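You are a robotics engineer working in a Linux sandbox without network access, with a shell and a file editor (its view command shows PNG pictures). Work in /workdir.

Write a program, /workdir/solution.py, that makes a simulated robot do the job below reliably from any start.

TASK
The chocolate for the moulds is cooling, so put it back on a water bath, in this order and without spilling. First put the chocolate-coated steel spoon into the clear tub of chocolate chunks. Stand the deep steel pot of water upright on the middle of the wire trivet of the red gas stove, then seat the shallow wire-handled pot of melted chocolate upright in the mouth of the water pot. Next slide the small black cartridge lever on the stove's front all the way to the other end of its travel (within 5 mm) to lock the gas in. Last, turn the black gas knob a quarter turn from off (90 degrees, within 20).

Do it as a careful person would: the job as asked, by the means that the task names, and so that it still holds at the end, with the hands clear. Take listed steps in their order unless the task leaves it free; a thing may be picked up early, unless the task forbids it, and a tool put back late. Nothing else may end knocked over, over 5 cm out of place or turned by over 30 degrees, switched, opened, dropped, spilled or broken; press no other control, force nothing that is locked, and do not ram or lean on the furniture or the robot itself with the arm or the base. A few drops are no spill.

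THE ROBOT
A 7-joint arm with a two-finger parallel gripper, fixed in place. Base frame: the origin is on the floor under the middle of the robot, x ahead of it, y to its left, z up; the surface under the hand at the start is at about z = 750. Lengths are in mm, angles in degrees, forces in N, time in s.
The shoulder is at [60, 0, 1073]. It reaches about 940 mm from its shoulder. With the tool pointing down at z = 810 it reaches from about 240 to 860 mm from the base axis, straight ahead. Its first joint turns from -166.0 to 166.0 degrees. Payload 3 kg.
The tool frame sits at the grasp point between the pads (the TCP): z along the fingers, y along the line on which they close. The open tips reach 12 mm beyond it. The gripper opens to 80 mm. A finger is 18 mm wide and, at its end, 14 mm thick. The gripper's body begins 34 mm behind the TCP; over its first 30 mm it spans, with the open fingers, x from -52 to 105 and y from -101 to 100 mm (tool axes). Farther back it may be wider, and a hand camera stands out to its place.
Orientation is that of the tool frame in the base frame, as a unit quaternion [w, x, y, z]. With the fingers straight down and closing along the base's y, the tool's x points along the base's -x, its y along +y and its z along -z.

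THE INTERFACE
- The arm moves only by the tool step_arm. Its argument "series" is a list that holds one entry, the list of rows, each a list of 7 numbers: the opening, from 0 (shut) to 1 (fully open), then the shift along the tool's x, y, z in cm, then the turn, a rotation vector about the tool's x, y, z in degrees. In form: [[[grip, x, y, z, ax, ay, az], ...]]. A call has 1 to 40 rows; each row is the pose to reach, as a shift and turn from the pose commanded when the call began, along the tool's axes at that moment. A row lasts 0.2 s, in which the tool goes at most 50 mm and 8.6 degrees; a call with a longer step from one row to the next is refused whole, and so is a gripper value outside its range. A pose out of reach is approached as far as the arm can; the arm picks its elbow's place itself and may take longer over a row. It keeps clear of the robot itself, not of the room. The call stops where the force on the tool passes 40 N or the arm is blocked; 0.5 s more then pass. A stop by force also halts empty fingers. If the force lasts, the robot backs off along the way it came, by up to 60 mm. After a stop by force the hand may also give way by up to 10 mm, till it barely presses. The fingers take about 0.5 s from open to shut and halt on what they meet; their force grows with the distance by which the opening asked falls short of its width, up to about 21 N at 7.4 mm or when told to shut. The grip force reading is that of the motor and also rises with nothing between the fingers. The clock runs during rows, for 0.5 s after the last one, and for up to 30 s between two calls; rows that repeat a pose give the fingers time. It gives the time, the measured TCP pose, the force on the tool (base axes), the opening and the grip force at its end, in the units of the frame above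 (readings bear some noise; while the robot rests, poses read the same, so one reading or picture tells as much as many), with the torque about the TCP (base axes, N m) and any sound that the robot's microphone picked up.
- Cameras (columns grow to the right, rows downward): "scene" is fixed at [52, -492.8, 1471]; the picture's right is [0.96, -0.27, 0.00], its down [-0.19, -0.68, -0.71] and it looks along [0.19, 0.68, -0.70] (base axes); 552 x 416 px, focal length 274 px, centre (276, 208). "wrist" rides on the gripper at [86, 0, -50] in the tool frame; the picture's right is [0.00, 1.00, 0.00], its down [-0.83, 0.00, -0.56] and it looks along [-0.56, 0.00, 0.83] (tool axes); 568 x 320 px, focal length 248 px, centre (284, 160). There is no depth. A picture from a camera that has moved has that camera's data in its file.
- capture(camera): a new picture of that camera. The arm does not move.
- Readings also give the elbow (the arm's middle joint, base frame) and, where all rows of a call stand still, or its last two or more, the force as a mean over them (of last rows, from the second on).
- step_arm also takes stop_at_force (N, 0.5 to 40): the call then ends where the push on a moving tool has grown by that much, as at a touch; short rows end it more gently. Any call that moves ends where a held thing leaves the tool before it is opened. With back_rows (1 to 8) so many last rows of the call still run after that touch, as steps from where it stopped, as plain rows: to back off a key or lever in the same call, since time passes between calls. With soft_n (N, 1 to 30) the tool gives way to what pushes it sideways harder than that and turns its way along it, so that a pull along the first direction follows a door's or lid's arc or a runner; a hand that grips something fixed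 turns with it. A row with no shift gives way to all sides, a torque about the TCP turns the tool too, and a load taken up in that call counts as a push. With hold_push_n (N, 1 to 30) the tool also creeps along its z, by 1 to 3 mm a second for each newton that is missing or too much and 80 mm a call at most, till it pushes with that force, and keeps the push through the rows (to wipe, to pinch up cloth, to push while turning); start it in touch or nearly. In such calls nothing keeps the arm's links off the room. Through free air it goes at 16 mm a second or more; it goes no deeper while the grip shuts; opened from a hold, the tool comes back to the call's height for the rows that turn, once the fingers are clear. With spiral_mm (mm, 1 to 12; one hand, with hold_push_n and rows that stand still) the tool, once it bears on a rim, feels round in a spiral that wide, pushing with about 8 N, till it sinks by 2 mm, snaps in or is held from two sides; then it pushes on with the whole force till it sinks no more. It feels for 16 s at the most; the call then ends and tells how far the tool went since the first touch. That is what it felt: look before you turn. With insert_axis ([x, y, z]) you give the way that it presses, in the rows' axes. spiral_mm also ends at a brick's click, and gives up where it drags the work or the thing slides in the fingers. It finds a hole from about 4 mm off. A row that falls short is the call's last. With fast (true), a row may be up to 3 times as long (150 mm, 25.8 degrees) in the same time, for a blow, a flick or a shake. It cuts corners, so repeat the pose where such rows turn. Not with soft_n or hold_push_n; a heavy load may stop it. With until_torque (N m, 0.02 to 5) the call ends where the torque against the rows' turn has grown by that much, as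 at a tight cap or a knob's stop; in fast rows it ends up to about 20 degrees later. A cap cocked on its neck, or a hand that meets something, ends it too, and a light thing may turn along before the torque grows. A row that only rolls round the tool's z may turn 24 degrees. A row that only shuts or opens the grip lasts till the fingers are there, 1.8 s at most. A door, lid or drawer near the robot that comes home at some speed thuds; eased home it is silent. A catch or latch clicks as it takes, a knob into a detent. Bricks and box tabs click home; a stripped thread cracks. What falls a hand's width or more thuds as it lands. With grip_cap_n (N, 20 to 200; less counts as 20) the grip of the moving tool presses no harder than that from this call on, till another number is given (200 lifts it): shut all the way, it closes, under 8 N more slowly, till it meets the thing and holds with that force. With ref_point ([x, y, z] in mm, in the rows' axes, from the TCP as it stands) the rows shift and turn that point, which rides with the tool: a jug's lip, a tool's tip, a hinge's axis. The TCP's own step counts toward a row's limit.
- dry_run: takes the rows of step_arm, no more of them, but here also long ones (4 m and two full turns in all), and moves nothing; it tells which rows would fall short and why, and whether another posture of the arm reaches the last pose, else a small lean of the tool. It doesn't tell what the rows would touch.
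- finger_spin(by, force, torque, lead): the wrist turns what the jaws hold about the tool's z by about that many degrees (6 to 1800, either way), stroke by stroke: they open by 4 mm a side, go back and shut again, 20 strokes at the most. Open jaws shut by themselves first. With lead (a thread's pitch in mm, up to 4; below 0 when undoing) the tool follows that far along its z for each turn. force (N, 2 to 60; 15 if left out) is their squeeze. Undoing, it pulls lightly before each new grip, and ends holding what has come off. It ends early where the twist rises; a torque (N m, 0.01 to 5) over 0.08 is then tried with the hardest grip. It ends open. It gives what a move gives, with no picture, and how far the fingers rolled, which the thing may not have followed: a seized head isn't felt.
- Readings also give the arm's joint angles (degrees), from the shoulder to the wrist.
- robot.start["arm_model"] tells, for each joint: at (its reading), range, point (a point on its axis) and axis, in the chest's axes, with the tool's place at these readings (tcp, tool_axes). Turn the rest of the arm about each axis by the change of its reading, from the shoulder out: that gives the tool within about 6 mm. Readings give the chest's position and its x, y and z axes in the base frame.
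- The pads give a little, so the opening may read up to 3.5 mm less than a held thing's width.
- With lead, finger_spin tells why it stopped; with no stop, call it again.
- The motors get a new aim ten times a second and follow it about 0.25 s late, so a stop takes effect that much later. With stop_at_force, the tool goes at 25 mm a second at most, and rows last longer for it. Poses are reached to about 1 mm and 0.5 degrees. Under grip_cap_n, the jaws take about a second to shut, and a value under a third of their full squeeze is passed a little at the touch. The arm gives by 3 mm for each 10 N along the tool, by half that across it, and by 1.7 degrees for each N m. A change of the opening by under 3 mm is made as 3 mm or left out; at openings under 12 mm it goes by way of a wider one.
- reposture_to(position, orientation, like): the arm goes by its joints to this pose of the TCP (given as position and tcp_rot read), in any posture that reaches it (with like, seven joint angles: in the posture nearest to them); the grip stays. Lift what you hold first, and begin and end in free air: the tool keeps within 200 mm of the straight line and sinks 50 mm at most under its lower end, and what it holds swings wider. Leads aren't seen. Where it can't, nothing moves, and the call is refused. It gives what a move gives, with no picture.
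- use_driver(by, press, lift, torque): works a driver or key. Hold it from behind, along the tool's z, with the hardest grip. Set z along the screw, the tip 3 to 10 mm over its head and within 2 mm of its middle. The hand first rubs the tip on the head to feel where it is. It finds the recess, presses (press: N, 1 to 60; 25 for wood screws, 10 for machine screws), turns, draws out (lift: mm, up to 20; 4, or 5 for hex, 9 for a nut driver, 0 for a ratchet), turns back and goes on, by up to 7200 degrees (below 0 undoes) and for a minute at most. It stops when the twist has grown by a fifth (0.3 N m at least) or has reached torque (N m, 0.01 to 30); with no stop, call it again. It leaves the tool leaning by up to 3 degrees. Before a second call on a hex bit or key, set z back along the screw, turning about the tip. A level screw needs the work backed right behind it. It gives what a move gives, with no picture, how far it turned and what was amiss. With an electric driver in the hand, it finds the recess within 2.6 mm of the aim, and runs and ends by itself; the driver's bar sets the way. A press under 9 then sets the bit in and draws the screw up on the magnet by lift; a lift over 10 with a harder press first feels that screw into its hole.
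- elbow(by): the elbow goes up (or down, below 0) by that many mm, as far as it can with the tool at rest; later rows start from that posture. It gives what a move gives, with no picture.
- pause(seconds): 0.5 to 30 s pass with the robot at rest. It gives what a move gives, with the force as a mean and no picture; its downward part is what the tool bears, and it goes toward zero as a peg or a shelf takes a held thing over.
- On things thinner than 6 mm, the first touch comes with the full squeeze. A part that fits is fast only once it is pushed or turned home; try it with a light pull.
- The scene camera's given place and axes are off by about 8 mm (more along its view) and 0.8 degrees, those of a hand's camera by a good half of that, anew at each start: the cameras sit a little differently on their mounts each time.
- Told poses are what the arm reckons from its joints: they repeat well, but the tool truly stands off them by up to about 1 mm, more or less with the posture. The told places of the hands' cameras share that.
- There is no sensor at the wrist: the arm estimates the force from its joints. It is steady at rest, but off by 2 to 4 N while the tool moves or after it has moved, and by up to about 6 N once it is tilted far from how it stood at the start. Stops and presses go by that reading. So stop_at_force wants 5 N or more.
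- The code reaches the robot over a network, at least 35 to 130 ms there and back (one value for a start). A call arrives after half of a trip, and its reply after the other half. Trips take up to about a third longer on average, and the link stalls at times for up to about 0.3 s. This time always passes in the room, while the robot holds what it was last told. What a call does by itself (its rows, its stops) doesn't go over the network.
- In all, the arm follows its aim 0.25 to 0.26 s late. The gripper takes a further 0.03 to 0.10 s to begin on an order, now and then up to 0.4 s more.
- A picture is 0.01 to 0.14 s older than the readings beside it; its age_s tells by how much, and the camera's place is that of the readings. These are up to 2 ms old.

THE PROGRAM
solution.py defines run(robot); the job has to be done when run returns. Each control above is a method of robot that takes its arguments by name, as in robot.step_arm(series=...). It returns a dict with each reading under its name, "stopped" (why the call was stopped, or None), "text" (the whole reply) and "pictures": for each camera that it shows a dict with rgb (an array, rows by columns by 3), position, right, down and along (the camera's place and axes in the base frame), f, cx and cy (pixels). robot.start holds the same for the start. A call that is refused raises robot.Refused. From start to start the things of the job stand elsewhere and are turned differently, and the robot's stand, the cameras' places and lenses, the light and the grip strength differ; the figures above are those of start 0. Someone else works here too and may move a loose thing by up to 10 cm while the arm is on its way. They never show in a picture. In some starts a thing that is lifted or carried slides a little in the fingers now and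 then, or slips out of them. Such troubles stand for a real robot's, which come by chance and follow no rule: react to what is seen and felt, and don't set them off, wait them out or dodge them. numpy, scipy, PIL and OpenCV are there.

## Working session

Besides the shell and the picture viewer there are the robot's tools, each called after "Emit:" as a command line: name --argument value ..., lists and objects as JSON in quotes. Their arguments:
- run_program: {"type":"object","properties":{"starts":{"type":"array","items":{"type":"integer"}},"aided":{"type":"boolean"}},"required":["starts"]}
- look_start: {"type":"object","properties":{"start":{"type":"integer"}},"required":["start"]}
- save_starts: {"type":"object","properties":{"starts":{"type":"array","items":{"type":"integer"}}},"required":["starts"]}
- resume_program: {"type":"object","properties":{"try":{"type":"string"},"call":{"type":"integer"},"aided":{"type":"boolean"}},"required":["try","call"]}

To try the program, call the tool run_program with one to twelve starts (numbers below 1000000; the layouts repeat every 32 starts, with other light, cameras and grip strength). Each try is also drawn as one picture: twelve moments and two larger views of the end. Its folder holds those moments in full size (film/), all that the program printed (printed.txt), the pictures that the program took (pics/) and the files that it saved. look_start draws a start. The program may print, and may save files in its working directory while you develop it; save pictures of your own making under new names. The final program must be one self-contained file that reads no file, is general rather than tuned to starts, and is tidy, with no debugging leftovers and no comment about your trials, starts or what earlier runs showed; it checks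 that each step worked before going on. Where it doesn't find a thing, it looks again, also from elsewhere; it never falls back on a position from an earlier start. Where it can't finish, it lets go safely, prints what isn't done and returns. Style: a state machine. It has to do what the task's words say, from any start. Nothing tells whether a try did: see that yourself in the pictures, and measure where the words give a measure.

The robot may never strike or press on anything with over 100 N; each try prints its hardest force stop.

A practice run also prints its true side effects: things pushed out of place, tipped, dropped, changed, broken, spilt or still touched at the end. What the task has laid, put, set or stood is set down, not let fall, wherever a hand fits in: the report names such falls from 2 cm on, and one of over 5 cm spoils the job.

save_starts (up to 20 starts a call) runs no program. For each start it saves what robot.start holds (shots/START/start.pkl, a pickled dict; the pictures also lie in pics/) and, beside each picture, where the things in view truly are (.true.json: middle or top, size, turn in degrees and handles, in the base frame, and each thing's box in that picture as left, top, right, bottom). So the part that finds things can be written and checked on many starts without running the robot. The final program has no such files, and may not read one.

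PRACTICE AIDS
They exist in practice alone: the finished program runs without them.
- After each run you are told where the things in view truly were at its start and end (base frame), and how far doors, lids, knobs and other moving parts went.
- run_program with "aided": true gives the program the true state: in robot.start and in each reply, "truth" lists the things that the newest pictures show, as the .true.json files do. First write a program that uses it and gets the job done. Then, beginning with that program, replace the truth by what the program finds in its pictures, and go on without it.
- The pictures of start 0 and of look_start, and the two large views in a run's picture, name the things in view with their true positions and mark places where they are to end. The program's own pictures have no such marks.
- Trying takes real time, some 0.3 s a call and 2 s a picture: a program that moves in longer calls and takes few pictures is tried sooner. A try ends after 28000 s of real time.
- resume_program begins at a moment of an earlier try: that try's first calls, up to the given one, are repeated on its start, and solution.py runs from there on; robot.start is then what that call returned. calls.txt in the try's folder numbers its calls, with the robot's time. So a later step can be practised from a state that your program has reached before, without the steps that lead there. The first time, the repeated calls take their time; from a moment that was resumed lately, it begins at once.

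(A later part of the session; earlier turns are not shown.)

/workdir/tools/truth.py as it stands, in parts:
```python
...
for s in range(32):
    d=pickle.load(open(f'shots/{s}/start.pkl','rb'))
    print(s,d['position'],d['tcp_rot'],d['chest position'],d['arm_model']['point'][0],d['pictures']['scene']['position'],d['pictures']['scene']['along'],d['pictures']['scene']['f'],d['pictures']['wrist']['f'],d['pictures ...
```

```bash
cd /workdir && sed -n '133,166p;397,600p' tmp/truth.txt | grep -v None
```

```text
== dessert spoon
0 {centre: [628, 99, 764], size: [175, 37, 16], yaw: -89, tilt: 1, foot_top_z: [755, 774]}
1 {centre: [628, -1, 764], size: [175, 37, 16], yaw: -89, tilt: 1, foot_top_z: [755, 774]}
2 {centre: [628, 99, 764], size: [175, 37, 16], yaw: -89, tilt: 1, foot_top_z: [755, 774]}
3 {centre: [628, 149, 764], size: [175, 37, 16], yaw: -89, tilt: 1, foot_top_z: [755, 774]}
4 {centre: [678, 49, 764], size: [175, 37, 16], yaw: -89, tilt: 1, foot_top_z: [755, 774]}
5 {centre: [628, 99, 764], size: [175, 37, 16], yaw: -89, tilt: 1, foot_top_z: [755, 774]}
6 {centre: [628, 99, 764], size: [175, 37, 16], yaw: -89, tilt: 1, foot_top_z: [755, 774]}
7 {centre: [678, 49, 764], size: [175, 37, 16], yaw: -89, tilt: 1, foot_top_z: [755, 774]}
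8 {centre: [628, 49, 764], size: [175, 37, 16], yaw: -89, tilt: 1, foot_top_z: [755, 774]}
9 {centre: [628, 99, 764], size: [175, 37, 16], yaw: -89, tilt: 1, foot_top_z: [755, 774]}
10 {centre: [678, -151, 764], size: [175, 37, 16], yaw: -89, tilt: 1, foot_top_z: [755, 774]}
11 {centre: [628, 99, 764], size: [175, 37, 16], yaw: -89, tilt: 1, foot_top_z: [755, 774]}
12 {centre: [678, 49, 764], size: [175, 37, 16], yaw: -89, tilt: 1, foot_top_z: [755, 774]}
13 {centre: [628, -101, 764], size: [175, 37, 16], yaw: -89, tilt: 1, foot_top_z: [755, 774]}
14 {centre: [628, 99, 764], size: [175, 37, 16], yaw: -89, tilt: 1, foot_top_z: [755, 774]}
15 {centre: [678, 49, 764], size: [175, 37, 16], yaw: -89, tilt: 1, foot_top_z: [755, 774]}
16 {centre: [628, -201, 764], size: [175, 37, 16], yaw: -89, tilt: 1, foot_top_z: [755, 774]}
17 {centre: [628, -1, 764], size: [175, 37, 16], yaw: -89, tilt: 1, foot_top_z: [755, 774]}
18 {centre: [628, 99, 764], size: [175, 37, 16], yaw: -89, tilt: 1, foot_top_z: [755, 774]}
19 {centre: [628, 149, 764], size: [175, 37, 16], yaw: -89, tilt: 1, foot_top_z: [755, 774]}
20 {centre: [628, 99, 764], size: [175, 37, 16], yaw: -89, tilt: 1, foot_top_z: [755, 774]}
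21 {centre: [628, 99, 764], size: [175, 37, 16], yaw: -89, tilt: 1, foot_top_z: [755, 774]}
22 {centre: [628, -101, 764], size: [175, 37, 16], yaw: -89, tilt: 1, foot_top_z: [755, 774]}
23 {centre: [628, 99, 764], size: [175, 37, 16], yaw: -89, tilt: 1, foot_top_z: [755, 774]}
24 {centre: [628, 99, 764], size: [175, 37, 16], yaw: -89, tilt: 1, foot_top_z: [755, 774]}
25 {centre: [628, -1, 764], size: [175, 37, 16], yaw: -89, tilt: 1, foot_top_z: [755, 774]}
26 {centre: [628, -201, 764], size: [175, 37, 16], yaw: -89, tilt: 1, foot_top_z: [755, 774]}
27 {centre: [678, -151, 764], size: [175, 37, 16], yaw: -89, tilt: 1, foot_top_z: [755, 774]}
28 {centre: [628, 49, 764], size: [175, 37, 16], yaw: -89, tilt: 1, foot_top_z: [755, 774]}
29 {centre: [628, -201, 764], size: [175, 37, 16], yaw: -89, tilt: 1, foot_top_z: [755, 774]}
30 {centre: [628, 99, 764], size: [175, 37, 16], yaw: -89, tilt: 1, foot_top_z: [755, 774]}
31 {centre: [628, -201, 764], size: [175, 37, 16], yaw: -89, tilt: 1, foot_top_z: [755, 774]}
== filled mould
== portable gas stove
6 {centre: [810, -27, 806], size: [317, 259, 111], yaw: -91, tilt: 0, foot_top_z: [750, 861]}
17 {centre: [810, -128, 806], size: [317, 259, 111], yaw: -91, tilt: 0, foot_top_z: [750, 861]}
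19 {centre: [810, 23, 806], size: [317, 259, 111], yaw: -91, tilt: 0, foot_top_z: [750, 861]}
== steel water pot
0 {centre: [349, -246, 797], size: [117, 153, 94], yaw: 167, tilt: 0, foot_top_z: [750, 844]}
1 {centre: [345, -133, 797], size: [117, 153, 94], yaw: -52, tilt: 0, foot_top_z: [750, 844]}
2 {centre: [327, 138, 797], size: [117, 153, 94], yaw: 12, tilt: 0, foot_top_z: [750, 844]}
3 {centre: [406, -97, 797], size: [117, 153, 94], yaw: -115, tilt: 0, foot_top_z: [750, 844]}
4 {centre: [307, -123, 797], size: [117, 153, 94], yaw: 73, tilt: 0, foot_top_z: [750, 844]}
5 {centre: [333, -244, 797], size: [117, 153, 94], yaw: 149, tilt: 0, foot_top_z: [750, 844]}
6 {centre: [378, 108, 797], size: [117, 153, 94], yaw: 81, tilt: 0, foot_top_z: [750, 844]}
7 {centre: [323, -195, 797], size: [117, 153, 94], yaw: 176, tilt: 0, foot_top_z: [750, 844]}
8 {centre: [344, -257, 797], size: [117, 153, 94], yaw: -57, tilt: 0, foot_top_z: [750, 844]}
9 {centre: [292, -173, 797], size: [117, 153, 94], yaw: -27, tilt: 0, foot_top_z: [750, 844]}
10 {centre: [303, -172, 797], size: [117, 153, 94], yaw: -4, tilt: 0, foot_top_z: [750, 844]}
11 {centre: [318, -218, 797], size: [117, 153, 94], yaw: 79, tilt: 0, foot_top_z: [750, 844]}
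12 {centre: [358, 113, 797], size: [117, 153, 94], yaw: -53, tilt: 0, foot_top_z: [750, 844]}
13 {centre: [389, -403, 797], size: [117, 153, 94], yaw: -124, tilt: 0, foot_top_z: [750, 844]}
14 {centre: [314, 161, 797], size: [117, 153, 94], yaw: -100, tilt: 0, foot_top_z: [750, 844]}
15 {centre: [344, -137, 797], size: [117, 153, 94], yaw: 85, tilt: 0, foot_top_z: [750, 844]}
16 {centre: [388, -503, 797], size: [117, 153, 94], yaw: 137, tilt: 0, foot_top_z: [750, 844]}
17 {centre: [332, 60, 797], size: [117, 153, 94], yaw: 108, tilt: 0, foot_top_z: [750, 844]}
18 {centre: [352, -77, 797], size: [117, 153, 94], yaw: -75, tilt: 0, foot_top_z: [750, 844]}
19 {centre: [370, 142, 797], size: [117, 153, 94], yaw: 31, tilt: 0, foot_top_z: [750, 844]}
20 {centre: [295, -179, 797], size: [117, 153, 94], yaw: 163, tilt: 0, foot_top_z: [750, 844]}
21 {centre: [362, -250, 797], size: [117, 153, 94], yaw: -96, tilt: 0, foot_top_z: [750, 844]}
22 {centre: [311, -377, 797], size: [117, 153, 94], yaw: -20, tilt: 0, foot_top_z: [750, 844]}
23 {centre: [417, 183, 797], size: [117, 153, 94], yaw: 136, tilt: 0, foot_top_z: [750, 844]}
24 {centre: [408, -195, 797], size: [117, 153, 94], yaw: -107, tilt: 0, foot_top_z: [750, 844]}
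25 {centre: [385, -316, 797], size: [117, 153, 94], yaw: 64, tilt: 0, foot_top_z: [750, 844]}
26 {centre: [354, -463, 797], size: [117, 153, 94], yaw: 34, tilt: 0, foot_top_z: [750, 844]}
27 {centre: [328, -190, 797], size: [117, 153, 94], yaw: -23, tilt: 0, foot_top_z: [750, 844]}
28 {centre: [330, -138, 797], size: [117, 153, 94], yaw: -31, tilt: 0, foot_top_z: [750, 844]}
29 {centre: [331, -393, 797], size: [117, 153, 94], yaw: 46, tilt: 0, foot_top_z: [750, 844]}
30 {centre: [429, 77, 797], size: [117, 153, 94], yaw: -157, tilt: 0, foot_top_z: [750, 844]}
31 {centre: [399, -164, 797], size: [117, 153, 94], yaw: -10, tilt: 0, foot_top_z: [750, 844]}
== stove trivet
0 {top: [806, 1, 865], size: [130, 130], yaw: -90}
1 {top: [806, -99, 865], size: [130, 130], yaw: -90}
2 {top: [806, 1, 865], size: [130, 130], yaw: -90}
3 {top: [806, 51, 865], size: [130, 130], yaw: -90}
4 {top: [856, -49, 865], size: [130, 130], yaw: -90}
5 {top: [806, 1, 865], size: [130, 130], yaw: -90}
6 {top: [806, 1, 865], size: [130, 130], yaw: -90}
7 {top: [856, -49, 865], size: [130, 130], yaw: -90}
8 {top: [806, -49, 865], size: [130, 130], yaw: -90}
9 {top: [806, 1, 865], size: [130, 130], yaw: -90}
10 {top: [856, -249, 865], size: [130, 130], yaw: -90}
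11 {top: [806, 1, 865], size: [130, 130], yaw: -90}
12 {top: [856, -49, 865], size: [130, 130], yaw: -90}
13 {top: [806, -199, 865], size: [130, 130], yaw: -90}
14 {top: [806, 1, 865], size: [130, 130], yaw: -90}
15 {top: [856, -49, 865], size: [130, 130], yaw: -90}
16 {top: [806, -299, 865], size: [130, 130], yaw: -90}
17 {top: [806, -99, 865], size: [130, 130], yaw: -90}
18 {top: [806, 1, 865], size: [130, 130], yaw: -90}
19 {top: [806, 51, 865], size: [130, 130], yaw: -90}
20 {top: [806, 1, 865], size: [130, 130], yaw: -90}
21 {top: [806, 1, 865], size: [130, 130], yaw: -90}
22 {top: [806, -199, 865], size: [130, 130], yaw: -90}
23 {top: [806, 1, 865], size: [130, 130], yaw: -90}
24 {top: [806, 1, 865], size: [130, 130], yaw: -90}
25 {top: [806, -99, 865], size: [130, 130], yaw: -90}
26 {top: [806, -299, 865], size: [130, 130], yaw: -90}
27 {top: [856, -249, 865], size: [130, 130], yaw: -90}
28 {top: [806, -49, 865], size: [130, 130], yaw: -90}
29 {top: [806, -299, 865], size: [130, 130], yaw: -90}
30 {top: [806, 1, 865], size: [130, 130], yaw: -90}
31 {top: [806, -299, 865], size: [130, 130], yaw: -90}
== water bath
0 {top: [353, -228, 790], size: [80, 80], yaw: -171}
1 {top: [330, -145, 790], size: [80, 80], yaw: -30}
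2 {top: [331, 120, 790], size: [80, 80], yaw: 34}
3 {top: [389, -89, 790], size: [80, 80], yaw: -93}
5 {top: [343, -228, 790], size: [80, 80], yaw: 171}
7 {top: [324, -176, 790], size: [80, 80], yaw: -162}
8 {top: [328, -267, 790], size: [80, 80], yaw: -35}
10 {top: [302, -191, 790], size: [80, 80], yaw: 18}
11 {top: [336, -221, 790], size: [80, 80], yaw: 101}
12 {top: [343, 102, 790], size: [80, 80], yaw: -31}
13 {top: [374, -393, 790], size: [80, 80], yaw: -102}
14 {top: [296, 164, 790], size: [80, 80], yaw: -78}
15 {top: [363, -138, 790], size: [80, 80], yaw: 107}
17 {top: [350, 66, 790], size: [80, 80], yaw: 130}
18 {top: [334, -82, 790], size: [80, 80], yaw: -53}
21 {top: [343, -248, 790], size: [80, 80], yaw: -74}
22 {top: [305, -395, 790], size: [80, 80], yaw: 2}
23 {top: [430, 196, 790], size: [80, 80], yaw: 158}
24 {top: [390, -190, 790], size: [80, 80], yaw: -85}
25 {top: [402, -324, 790], size: [80, 80], yaw: 86}
26 {top: [364, -478, 790], size: [80, 80], yaw: 56}
28 {top: [320, -154, 790], size: [80, 80], yaw: -9}
29 {top: [344, -406, 790], size: [80, 80], yaw: 68}
31 {top: [396, -182, 790], size: [80, 80], yaw: 12}
== wire trivet
6 {centre: [812, 9, 853], size: [225, 232, 24], yaw: -90, tilt: 0, foot_top_z: [841, 865]}
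7 {centre: [862, -41, 853], size: [225, 232, 24], yaw: -90, tilt: 0, foot_top_z: [841, 865]}
16 {centre: [812, -291, 853], size: [225, 232, 24], yaw: -90, tilt: 0, foot_top_z: [841, 865]}
17 {centre: [812, -91, 853], size: [225, 232, 24], yaw: -90, tilt: 0, foot_top_z: [841, 865]}
19 {centre: [812, 59, 853], size: [225, 232, 24], yaw: -90, tilt: 0, foot_top_z: [841, 865]}
29 {centre: [812, -291, 853], size: [225, 232, 24], yaw: -90, tilt: 0, foot_top_z: [841, 865]}
0 [357.6, 141.1, 1088.6] [0, 0, 1, 0] [-0.1, -0.1, 1073.2] [60, 0, 0] [  52.  -492.8 1471. ] [ 0.1892  0.6849 -0.7036] 273.9 247.8 [-86.3  -0.1  49.8]
1 [349.1, -214.2, 1112.8] [0, 0.001, 1, 0] [-0.1, -0.3, 1073] [60, 0, 0] [  55.1  642.5 1313.2] [ 0.4894 -0.7142 -0.5005] 274.9 247.8 [-86.1   0.1  50.3]
2 [454.5, -255.6, 1130.5] [0, 0, 1, 0] [-0, -0.1, 1072.9] [60, 0, 0] [  52.7  493.3 1470.8] [ 0.2596 -0.6471 -0.7169] 218.8 247.8 [-86.3  -0.3  50.1]
3 [399.1, -259.4, 1097.8] [0, 0, 1, 0] [-0.1, -0, 1072.9] [60, 0, 0] [  57.7  496.  1312.4] [ 0.7268 -0.3855 -0.5685] 255.3 247.8 [-86.    0.2  50.2]
4 [427.2, 248.5, 1109.4] [0.001, 0, 1, 0.001] [0.2, 0.2, 1072.9] [60, 0, 0] [ 400.4  641.7 1472. ] [ 0.0304 -0.7917 -0.6101] 211.7 247.8 [-86.3  -0.1  49.8]
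5 [399, 132.5, 1146.1] [0, 0.001, 1, 0.001] [-0.1, 0.1, 1073] [60, 0, 0] [ 225.4 -644.9 1471. ] [ 0.5141  0.4845 -0.7078] 208.2 247.8 [-86.1   0.1  50.1]
6 [493.9, 70, 1122.3] [0, 0, 1, 0] [-0.1, 0.1, 1072.7] [60, 0, 0] [  57.3  644.5 1313.2] [ 0.6967 -0.5256 -0.4882] 277.4 247.8 [-85.9   0.   49.9]
7 [553.8, -37.1, 1142.5] [0.001, 0, 1, 0] [-0, -0.1, 1073] [60, 0, 0] [  50.7 -641.6 1312.2] [ 0.0665  0.8023 -0.5932] 214 247.8 [-86.5   0.2  50.3]
8 [390.7, 127.2, 1115] [0, -0.001, 1, 0.001] [-0.1, 0.1, 1073] [60, 0, 0] [  54.3 -494.1 1470.9] [ 0.4072  0.5679 -0.7153] 271.3 247.8 [-86.4  -0.4  50. ]
9 [357, 198.2, 1155.3] [0, 0.001, 1, 0] [0, -0, 1073.2] [60, 0, 0] [ 222.9  643.4 1470.7] [ 0.274  -0.6285 -0.7279] 254.2 247.8 [-86.3   0.1  50.1]
10 [485.6, 211.7, 1120.2] [0, 0, 1, 0] [0, 0.1, 1073] [60, 0, 0] [ 403.6 -494.5 1470.3] [ 0.3442  0.5261 -0.7777] 241.2 247.8 [-86.1   0.1  50.3]
11 [354.8, 206.3, 1158.6] [0, -0.001, 1, 0] [-0, 0, 1072.8] [60, 0, 0] [  57.7 -496.6 1472.2] [ 0.7374  0.3184 -0.5957] 229.1 247.8 [-85.9  -0.3  50.6]
12 [426.2, 216.1, 1121.7] [0.001, 0, 1, -0.001] [0.1, 0, 1073.1] [60, 0, 0] [  56.8 -496.9 1471.1] [ 0.6543  0.2937 -0.6969] 230.8 247.8 [-87.3   0.1  49.5]
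13 [308.4, -373.8, 1116.3] [-0.001, 0, 1, 0.001] [-0.1, 0.2, 1073.2] [60, 0, 0] [ 398.2 -643.5 1470.4] [-0.1764  0.62   -0.7645] 234.7 247.8 [-86.1  -0.3  50.1]
14 [405.7, -122.6, 1067.5] [0, -0.001, 1, 0] [-0.1, 0.1, 1073] [60, 0, 0] [ 224.6  643.2 1311.8] [ 0.4314 -0.6481 -0.6276] 252.3 247.8 [-86.3   0.1  50.5]
15 [349, -305.7, 1106.5] [0, -0.001, 1, 0] [0, -0, 1073] [60, 0, 0] [ 402.5 -641.2 1313.3] [ 0.2392  0.8409 -0.4854] 216.7 247.8 [-86.4   0.   49.9]
16 [494.9, -91.3, 1096.8] [-0.001, -0.002, 1, -0.002] [-0.1, 0.1, 1073] [60, 0, 0] [ 222.7  641.4 1473.1] [ 0.2523 -0.8241 -0.5072] 264.9 247.8 [-85.9  -0.2  50.4]
17 [522.1, 71.5, 1093] [0.001, 0.001, 1, 0] [-0.1, 0.1, 1073] [60, 0, 0] [ 226.4 -496.6 1470.8] [ 0.6132  0.3277 -0.7188] 247.9 247.8 [-86.4   0.3  50. ]
18 [399.5, -46.7, 1150.4] [0, 0, 1, 0] [0.2, -0, 1073] [60, 0, 0] [ 226.9  496.3 1469.8] [ 0.5912 -0.3211 -0.7399] 252.5 247.8 [-86.    0.   50.1]
19 [489.6, 23, 1118.1] [0.001, 0, 1, 0] [0.1, -0.1, 1072.9] [60, 0, 0] [ 227.7  647.  1311.9] [ 0.7364 -0.2849 -0.6137] 211.5 247.8 [-86.4   0.2  50.2]
20 [409, -92.1, 1082.5] [0, 0, 1, 0] [-0.1, -0.1, 1072.9] [60, 0, 0] [ 398.7  642.5 1471.2] [-0.1257 -0.7161 -0.6866] 211.7 247.8 [-85.6   0.1  49.5]
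21 [391.9, 54.7, 1113] [0.001, 0, 1, -0.002] [0, -0.2, 1072.9] [60, 0, 0] [  56.8  643.5 1313.8] [ 0.6522 -0.6201 -0.4361] 240.5 247.8 [-86.4   0.3  50.1]
22 [244.2, -406.1, 1091.6] [0, 0, 1, 0] [0, -0, 1073] [60, 0, 0] [ 399.9 -645.4 1468.9] [-0.0031  0.4401 -0.8979] 213.1 247.8 [-85.8  -0.2  50.1]
23 [377.5, 233.3, 1090.2] [0, 0, 1, 0] [-0.1, -0, 1073] [60, 0, 0] [ 401.  -642.5 1471.1] [ 0.0916  0.7172 -0.6909] 257.9 247.8 [-86.1  -0.1  50. ]
24 [421.2, -79, 1095.8] [0, 0.001, 1, 0] [0.1, -0, 1073] [60, 0, 0] [ 403.9  494.5 1310.3] [ 0.3718 -0.5253 -0.7654] 199.7 247.8 [-86.5   0.3  50.1]
25 [427.2, -155.9, 1164.1] [-0.001, 0, 1, -0.001] [0.1, 0, 1073] [60, 0, 0] [ 402.5  642.5 1471.4] [ 0.2372 -0.7101 -0.663 ] 228.3 247.8 [-85.8   0.3  50.2]
26 [397, -293, 1138.6] [0, 0, 1, 0.001] [-0.1, -0.2, 1072.9] [60, 0, 0] [ 403.8 -644.2 1310.6] [ 0.3666  0.5554 -0.7464] 185 247.8 [-86.3   0.   50. ]
27 [461.5, -150.8, 1068.8] [0.001, 0.001, 1, 0] [-0, 0.1, 1073] [60, 0, 0] [ 400.9  641.9 1471.8] [ 0.0855 -0.7745 -0.6268] 234.9 247.8 [-86.3   0.   49.8]
28 [410.4, -35.8, 1141.6] [0, 0.001, 1, 0] [0.1, -0.1, 1073] [60, 0, 0] [ 402.7  494.6 1469.9] [ 0.266  -0.5222 -0.8103] 259.3 247.8 [-86.3   0.1  50.2]
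29 [491.9, -187, 1135.3] [0, 0, 1, 0] [-0.1, -0.1, 1073] [60, 0, 0] [ 224.4 -644.1 1471. ] [ 0.4201  0.5646 -0.7104] 214 247.8 [-83.3   0.2  46.4]
30 [381.8, -299.2, 1119.3] [0, 0, 1, 0] [-0.1, -0.1, 1073] [60, 0, 0] [  57.1 -495.7 1312. ] [ 0.6758  0.4109 -0.6119] 270.4 247.8 [-86.3  -0.1  50.2]
31 [321.2, -228.9, 1137.7] [0, 0, 1, 0] [0.2, 0.1, 1073] [60, 0, 0] [ 400.7 -643.9 1469.8] [ 0.0646  0.5769 -0.8143] 280.9 247.8 [-85.9   0.   49.8]
```

```bash
cd /workdir && python3 - <<'E'
import pickle,numpy as np,cv2
for c,n in (('scene',3),('wrist',3)):
    ims=[]
    for s in [0,1,3,4,10,13,16,19,26,27,29,31]:
        d=pickle.load(open(f'shots/{s}/start.pkl','rb'))
        im=d['pictures'][c]['rgb'][:,:,::-1].copy()
        cv2.putText(im,str(s),(5,20),0,0.7,(0,255,255),2)
        ims.append(im)
    print([i.shape for i in ims])
    rows=[np.hstack(ims[i:i+3]) for i in range(0,12,3)]
    cv2.imwrite(f'tmp/m_{c}.png',np.vstack(rows))
E
```

```text
[(416, 552, 3), (416, 552, 3), (416, 552, 3), (416, 552, 3), (416, 552, 3), (416, 552, 3), (416, 552, 3), (416, 552, 3), (416, 552, 3), (416, 552, 3), (416, 552, 3), (416, 552, 3)]
[(320, 568, 3), (320, 568, 3), (320, 568, 3), (320, 568, 3), (320, 568, 3), (320, 568, 3), (320, 568, 3), (320, 568, 3), (320, 568, 3), (320, 568, 3), (320, 568, 3), (320, 568, 3)]
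```

View /workdir/tmp/m_scene.png

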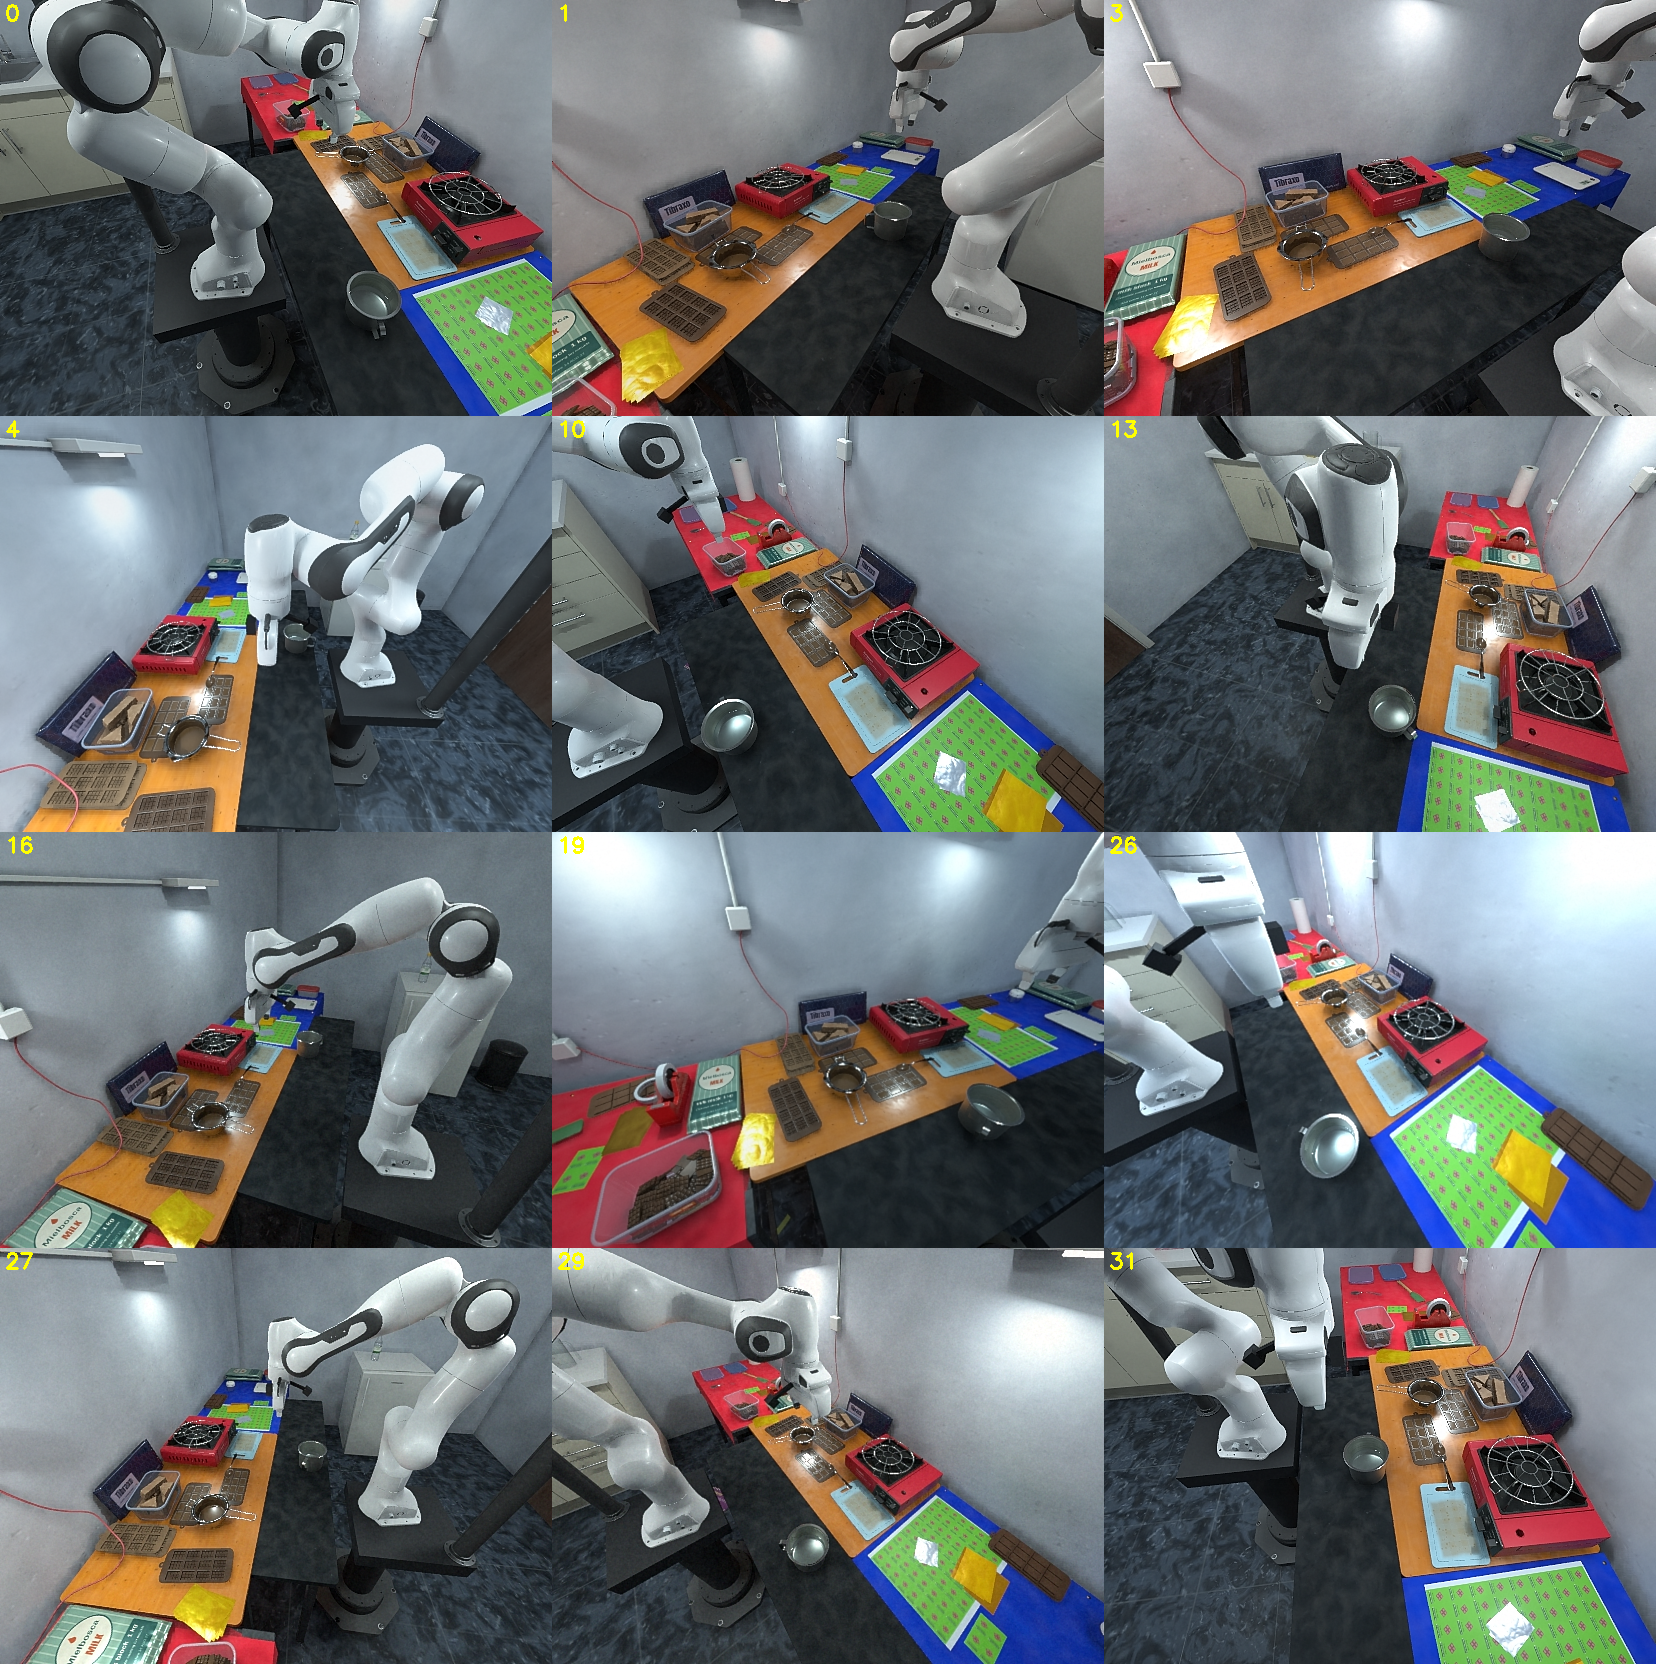

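View /workdir/tmp/m_wrist.png

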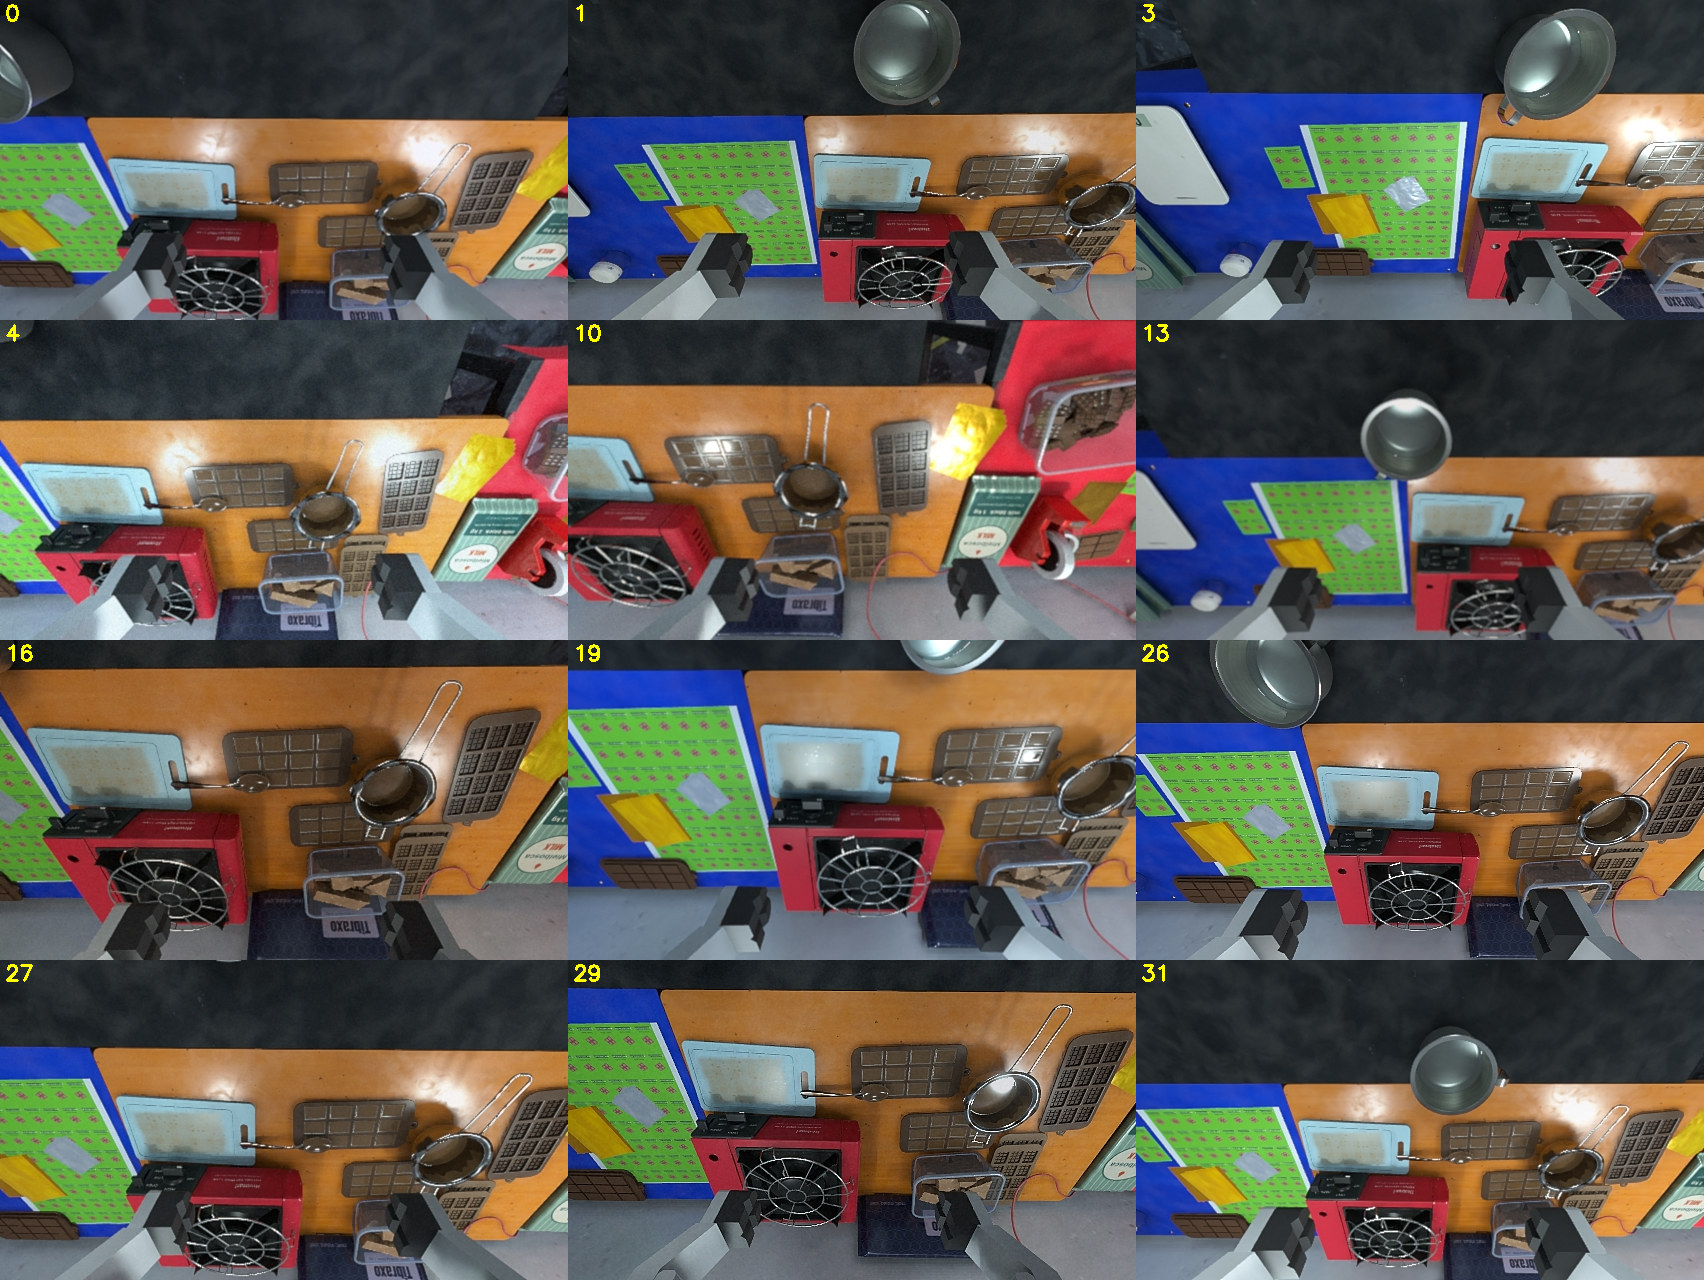

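```bash
cd /workdir && mkdir -p dev && cat > dev/core.py <<'E'
import numpy as np, cv2, pickle, json
from scipy.spatial.transform import Rotation as Rot

def unit(v):
    v=np.asarray(v,float); return v/np.linalg.norm(v)
def rot(axis,deg): return Rot.from_rotvec(unit(axis)*np.radians(deg)).as_matrix()
X,Y,Z=np.eye(3)
DOWN=np.diag([-1.,1.,-1.])
def tool(heading=0,lean=0,roll=0):
    """fingers lean outward toward heading; roll about own z"""
    return rot(Z,heading)@rot(Y,-lean)@DOWN@rot(Z,roll)
CAM_P=np.array([86.,0,-50]); CAM_A=unit([-0.5625,0,0.8269])
def view(target,dist,R):
    return np.asarray(target,float)-R@(CAM_A*dist+CAM_P)
class Arm:
    def __init__(s,robot):
        s.robot=robot; s.r=robot.start; s.grip=1.0 if robot.start['finger_gap']>70 else 0.0; s.n=0
    @property
    def p(s): return np.array(s.r['position'],float)
    @property
    def R(s):
        w,x,y,z=s.r['tcp_rot']; return Rot.from_quat([x,y,z,w]).as_matrix()
    @property
    def f(s): return np.array(s.r['contact_force'],float)
    def rows(s,p,R,step=40,turn=7,grip=None,ease=True):
        d=s.R.T@(np.asarray(p,float)-s.p); w=np.degrees(Rot.from_matrix(s.R.T@R).as_rotvec())
        k=1.571 if ease else 1
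        n=max(1,int(np.ceil(k*max(np.linalg.norm(d)/step,np.linalg.norm(w)/turn))))
        t=np.arange(1,n+1)/n
        if ease: t=(1-np.cos(np.pi*t))/2
        g=s.grip if grip is None else grip
        return [[g,*(d*u/10),*(w*u)] for u in t]
    def move(s,p,R=None,step=45,turn=8,grip=None,ease=True,**kw):
        if R is None: R=s.R
        if grip is not None: s.grip=grip
        while True:
            rows=s.rows(p,R,step,turn,ease=ease)
            s.r=s.robot.step_arm(series=[[list(map(float,r)) for r in rows[:40]]],**kw)
            if len(rows)<=40 or s.r['stopped']: break
        return s.r['stopped']
    def jaws(s,g,n=3,**kw):
        s.grip=g
        s.r=s.robot.step_arm(series=[[[float(g),0,0,0,0,0,0]]*n],**kw)
    def pause(s,t=0.5):
        s.r=s.robot.pause(seconds=t)
    def snap(s,name,cam='wrist'):
        r=s.robot.capture(camera=cam)
        pic=r['pictures'][cam]
        pickle.dump(dict(pic=pic,truth=r.get('truth'),p=s.p,R=s.R),open(f'v_{name}.pkl','wb'))
        return pic
    def say(s,tag):
        r=s.r
        print(tag,'t',r['clock'],'p',r['position'],'f',r['contact_force'],'tq',r['wrist_torque'],'gap',r['finger_gap'],'gf',r['gripper_force'],'q',r['joint angles'],'stop',r['stopped'])
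def truth(r):
    return {t['name']:t for t in (r.get('truth') or [])}
E
cat > dev/e1.py <<'E'
def run(robot):
    a=Arm(robot)
    print(robot.start.keys()); print(robot.start.get('truth'))
    def look(name,t,d,R):
        p=view(t,d,R); a.move(p,R); a.say(name); print('   want',p.round()); a.snap(name)
    look('mp_top',[625,400,800],260,tool(0,-20))
    print(a.r['text']); print(a.r.keys(), a.r['pictures'].keys())
    look('mp_near',[610,400,790],210,tool(0,0))
    look('mp_low',[610,400,790],260,tool(0,25))
    a.move([600,330,1000],tool(0,0))
    look('tub',[844,346,820],250,tool(15,0))
    look('tub2',[844,346,810],300,tool(15,25))
    a.move([600,150,950],tool(0,0))
    look('spoon',[628,99,764],200,tool(0,-15))
    look('spoon2',[628,99,764],200,tool(0,20))
    a.move([580,-100,920],tool(0,0))
    look('front',[670,-130,800],190,tool(0,10))
    look('front2',[670,-130,800],210,tool(0,25))
    a.move([600,-50,1000],tool(0,0))
    look('trivet',[806,0,865],230,tool(0,-10))
    a.move([400,-200,1050],tool(0,0))
    look('wp',[353,-228,840],220,tool(0,-30))
    look('wp2',[353,-228,810],260,tool(-60,0))
E
cat > mk.sh <<'E'
#!/bin/bash
cat "$@" > /workdir/solution.py
E
chmod +x mk.sh; ./mk.sh dev/core.py dev/e1.py
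```

```text
(no output)
```

Emit:
run_program --starts '[0]' --aided true

```text
start 0: the program ran to its end; ended at 36 s after 29 calls; force stops 0; side effects: none; picture: runs/004_start0/film.png
truly, at the start (base frame, mm): dessert spoon middle [628.0, 99.0, 764.0], turned -89.0 degrees; chocolate chunk tub middle [844.0, 346.0, 794.0], turned -84.0 degrees; steel water pot middle [349.0, -246.0, 797.0], turned 167.0 degrees; stove trivet top [806.0, 1.0, 865.0], turned -90.0 degrees; melting pot middle [588.0, 393.0, 784.0], turned -100.0 degrees; water bath top [353.0, -228.0, 790.0], turned -171.0 degrees; cartridge lever middle [669.0, -163.0, 818.0], slid to 0.0 (shut 0.0, open 34.0); gas knob middle [669.0, -107.0, 798.0], turned to 0.0 degrees (shut 0.0, open 170.0); filled mould middle [589.0, 225.0, 753.0], turned 2.0 degrees
truly, at the end (base frame, mm): chocolate chunk tub middle [844.0, 346.0, 794.0], turned -84.0 degrees; steel water pot middle [349.0, -246.0, 797.0], turned 167.0 degrees; stove trivet top [806.0, 1.0, 865.0], turned -90.0 degrees; water bath top [353.0, -228.0, 790.0], turned -171.0 degrees; cartridge lever middle [669.0, -163.0, 818.0], slid to 0.0 (shut 0.0, open 34.0); gas knob middle [669.0, -107.0, 798.0], turned to 0.0 degrees (shut 0.0, open 170.0); chopping board middle [608.0, -75.0, 754.0], turned -93.0 degrees; foil wrapper middle [668.0, -327.0, 751.0], its own corners [[619.0, -319.0, 751.0], [647.0, -372.0, 751.0], [717.0, -335.0, 750.0], [689.0, -282.0, 751.0]], 100% lying open; foil wrapper middle [671.0, -333.0, 751.0], its own corners [[621.0, -337.0, 751.0], [661.0, -382.0, 751.0], [721.0, -329.0, 751.0], [681.0, -284.0, 751.0]], 100% lying open; foil wrapper middle [674.0, -335.0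, 751.0], its own corners [[624.0, -333.0, 751.0], [658.0, -382.0, 751.0], [724.0, -337.0, 751.0], [690.0, -288.0, 751.0]], 100% lying open
truly, parts that move: cartridge lever slides from 0 (shut) to 34 (open) mm: 0 at the start, 0 to 0 on the way, 0 at the end; gas knob turns from 0 (shut) to 170 (open) degrees: 0 at the start, 0 to 0 on the way, 0 at the end; cartridge cover turns from 0 (shut) to 100 (open) degrees: -0 at the start, -0 to -0 on the way, -0 at the end
er_gap: 80.0
gripper_force: 0.1
joint angles: [28.2, 43.6, 6.4, 66.1, 6.4, 87.5, 32.1]
elbow: [300.0, 139.0, 1245.8]
joints allow a turn about the tool's z of: [90.0, -260.0]
chest position: [-0.1, -0.1, 1073.2]
chest axes: [[1.0, 0.0, 0.0], [0.0, 1.0, 0.0], [0.0, 0.0, 1.0]]
dict_keys(['stopped', 'text', 'clock', 'position', 'tcp_rot', 'contact_force', 'wrist_torque', 'finger_gap', 'gripper_force', 'joint angles', 'elbow', "joints allow a turn about the tool's z of", 'chest position', 'chest axes', 'truth', 'pictures']) dict_keys([])
mp_near t 4.8 p [578.4, 400.3, 914.2] f [1.1, 0.0, -0.8] tq [-0.17, 0.04, 0.0] gap 80.0 gf 0.0 q [34.5, 28.6, 3.5, 102.5, -2.0, 48.9, 38.9] stop None
   want [578. 400. 914.]
mp_low t 6.5 p [486.1, 399.8, 912.8] f [1.3, -0.4, 0.2] tq [-0.06, 0.09, 0.05] gap 80.0 gf 0.1 q [55.5, 15.0, -12.1, 129.6, -40.6, 22.2, 80.6] stop None
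   want [486. 400. 914.]
tub t 10.4 p [786.7, 330.3, 977.5] f [-0.8, -0.9, 0.0] tq [0.17, -0.17, -0.13] gap 80.0 gf 0.0 q [25.0, 64.3, -1.2, 30.7, 0.6, 85.0, 10.2] stop None
   want [791. 332. 977.]
tub2 t 12.2 p [690.3, 305.4, 954.6] f [1.1, 0.1, -0.6] tq [-0.17, 0.0, -0.15] gap 80.0 gf 0.0 q [34.0, 25.2, -8.4, 111.0, -3.6, 19.5, 15.4] stop None
   want [691. 305. 955.]
spoon t 15.7 p [633.6, 98.7, 882.9] f [0.0, 0.4, -1.6] tq [-0.18, 0.01, 0.07] gap 80.0 gf 0.0 q [18.7, 27.7, -10.5, 107.2, 8.1, 60.7, 3.7] stop None
   want [632.  99. 882.]
spoon2 t 17.8 p [563.2, 98.7, 863.0] f [0.8, 0.5, 0.4] tq [-0.08, -0.01, -0.18] gap 80.0 gf 0.0 q [32.0, 14.0, -20.2, 146.8, -4.2, 0.6, 17.5] stop None
   want [564.  99. 863.]
front t 21.2 p [630.9, -130.2, 901.9] f [-0.7, 0.3, 0.2] tq [-0.07, -0.1, -0.02] gap 80.0 gf 0.1 q [0.2, 17.2, -12.9, 126.7, 12.3, 27.3, -22.2] stop None
   want [ 631. -130.  902.]
front2 t 22.5 p [588.8, -129.6, 899.4] f [1.1, 0.2, 0.2] tq [-0.04, 0.03, -0.05] gap 80.0 gf 0.0 q [-15.8, 11.9, 7.3, 140.6, 44.6, 3.3, -53.0] stop None
   want [ 589. -130.  898.]
trivet t 26.4 p [788.4, -0.4, 1009.7] f [-0.6, -0.3, -0.7] tq [-0.07, -0.11, -0.02] gap 80.0 gf 0.1 q [4.9, 47.0, -9.1, 55.5, 6.7, 88.3, -2.8] stop None
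   want [ 788.    0. 1011.]
wp t 32.1 p [387.1, -227.3, 972.8] f [-0.5, -0.8, -0.4] tq [0.06, 0.02, 0.11] gap 80.0 gf 0.0 q [-7.3, -2.2, -21.2, 134.6, -14.8, 75.2, -21.1] stop None
   want [ 386. -228.  973.]
wp2 t 35.6 p [321.9, -176.2, 975.5] f [0.8, -1.4, -0.4] tq [0.09, 0.04, 0.04] gap 80.0 gf 0.1 q [-19.1, -35.8, -16.8, 166.7, -13.2, 48.7, 36.0] stop None
   want [ 323. -176.  975.]
```

```bash
cd /workdir && ls runs/004_start0 runs/004_start0/* | head -70; cat runs/004_start0/calls.txt | head -8; cat > tools/mont.py <<'E'
import sys,pickle,cv2,numpy as np,glob
def load(f):
    if f.endswith('.pkl'):
        return pickle.load(open(f,'rb'))['pic']['rgb'][:,:,::-1].copy()
    return cv2.imread(f)
def mont(files,out,cols=2,scale=1.5,flip=True):
    ims=[]
    for f in files:
        im=load(f) if isinstance(f,str) else f
        if flip: im=im[::-1,::-1].copy()
        im=cv2.resize(im,None,fx=scale,fy=scale,interpolation=cv2.INTER_CUBIC)
        if isinstance(f,str): cv2.putText(im,f.split('/')[-1][:-4],(5,15),0,0.5,(0,255,255),1)
        ims.append(im)
    h=max(i.shape[0] for i in ims); w=max(i.shape[1] for i in ims)
    ims=[cv2.copyMakeBorder(i,0,h-i.shape[0],0,w-i.shape[1],0) for i in ims]
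    while len(ims)%cols: ims.append(np.zeros_like(ims[0]))
    cv2.imwrite(out,np.vstack([np.hstack(ims[i:i+cols]) for i in range(0,len(ims),cols)]))
if __name__=='__main__':
    mont(sys.argv[5:],sys.argv[1],int(sys.argv[2]),float(sys.argv[3]),int(sys.argv[4]))
E
D=runs/004_start0; find $D -name '*.pkl' | head -3
```

```text
runs/004_start0/calls.txt
runs/004_start0/film.png
runs/004_start0/printed.txt
runs/004_start0/solution.py
runs/004_start0/v_front.pkl
runs/004_start0/v_front2.pkl
runs/004_start0/v_mp_low.pkl
runs/004_start0/v_mp_near.pkl
runs/004_start0/v_mp_top.pkl
runs/004_start0/v_spoon.pkl
runs/004_start0/v_spoon2.pkl
runs/004_start0/v_trivet.pkl
runs/004_start0/v_tub.pkl
runs/004_start0/v_tub2.pkl
runs/004_start0/v_wp.pkl
runs/004_start0/v_wp2.pkl

runs/004_start0:
calls.txt
film
film.png
pics
printed.txt
solution.py
v_front.pkl
v_front2.pkl
v_mp_low.pkl
v_mp_near.pkl
v_mp_top.pkl
v_spoon.pkl
v_spoon2.pkl
v_trivet.pkl
v_tub.pkl
v_tub2.pkl
v_wp.pkl
v_wp2.pkl

runs/004_start0/film:
00_0s.png
01_6s.png
02_6s.png
03_12s.png
04_18s.png
05_18s.png
06_24s.png
07_24s.png
08_30s.png
09_36s.png
10_36s.png
11_36s.png

runs/004_start0/pics:
000_scene.json
000_scene.png
000_wrist.json
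000_wrist.png
002_wrist.json
002_wrist.png
004_wrist.json
004_wrist.png
007_wrist.json
007_wrist.png
010_wrist.json
010_wrist.png
013_wrist.json
013_wrist.png
016_wrist.json
016_wrist.png
019_wrist.json
019_wrist.png
1 3.4 s step_arm
2 3.4 s capture
3 4.8 s step_arm
4 4.9 s capture
5 6.5 s step_arm
6 6.6 s capture
7 8.4 s step_arm
8 10.4 s step_arm
runs/004_start0/v_mp_top.pkl
runs/004_start0/v_front.pkl
runs/004_start0/v_wp.pkl
```

```bash
cd /workdir && D=runs/004_start0; python3 tools/mont.py tmp/a.png 2 1.6 1 $D/v_mp_top.pkl $D/v_mp_near.pkl $D/v_mp_low.pkl $D/v_tub.pkl $D/v_tub2.pkl $D/v_spoon.pkl; python3 tools/mont.py tmp/b.png 2 1.6 1 $D/v_spoon2.pkl $D/v_front.pkl $D/v_front2.pkl $D/v_trivet.pkl $D/v_wp.pkl $D/v_wp2.pkl
```

```text
(no output)
```

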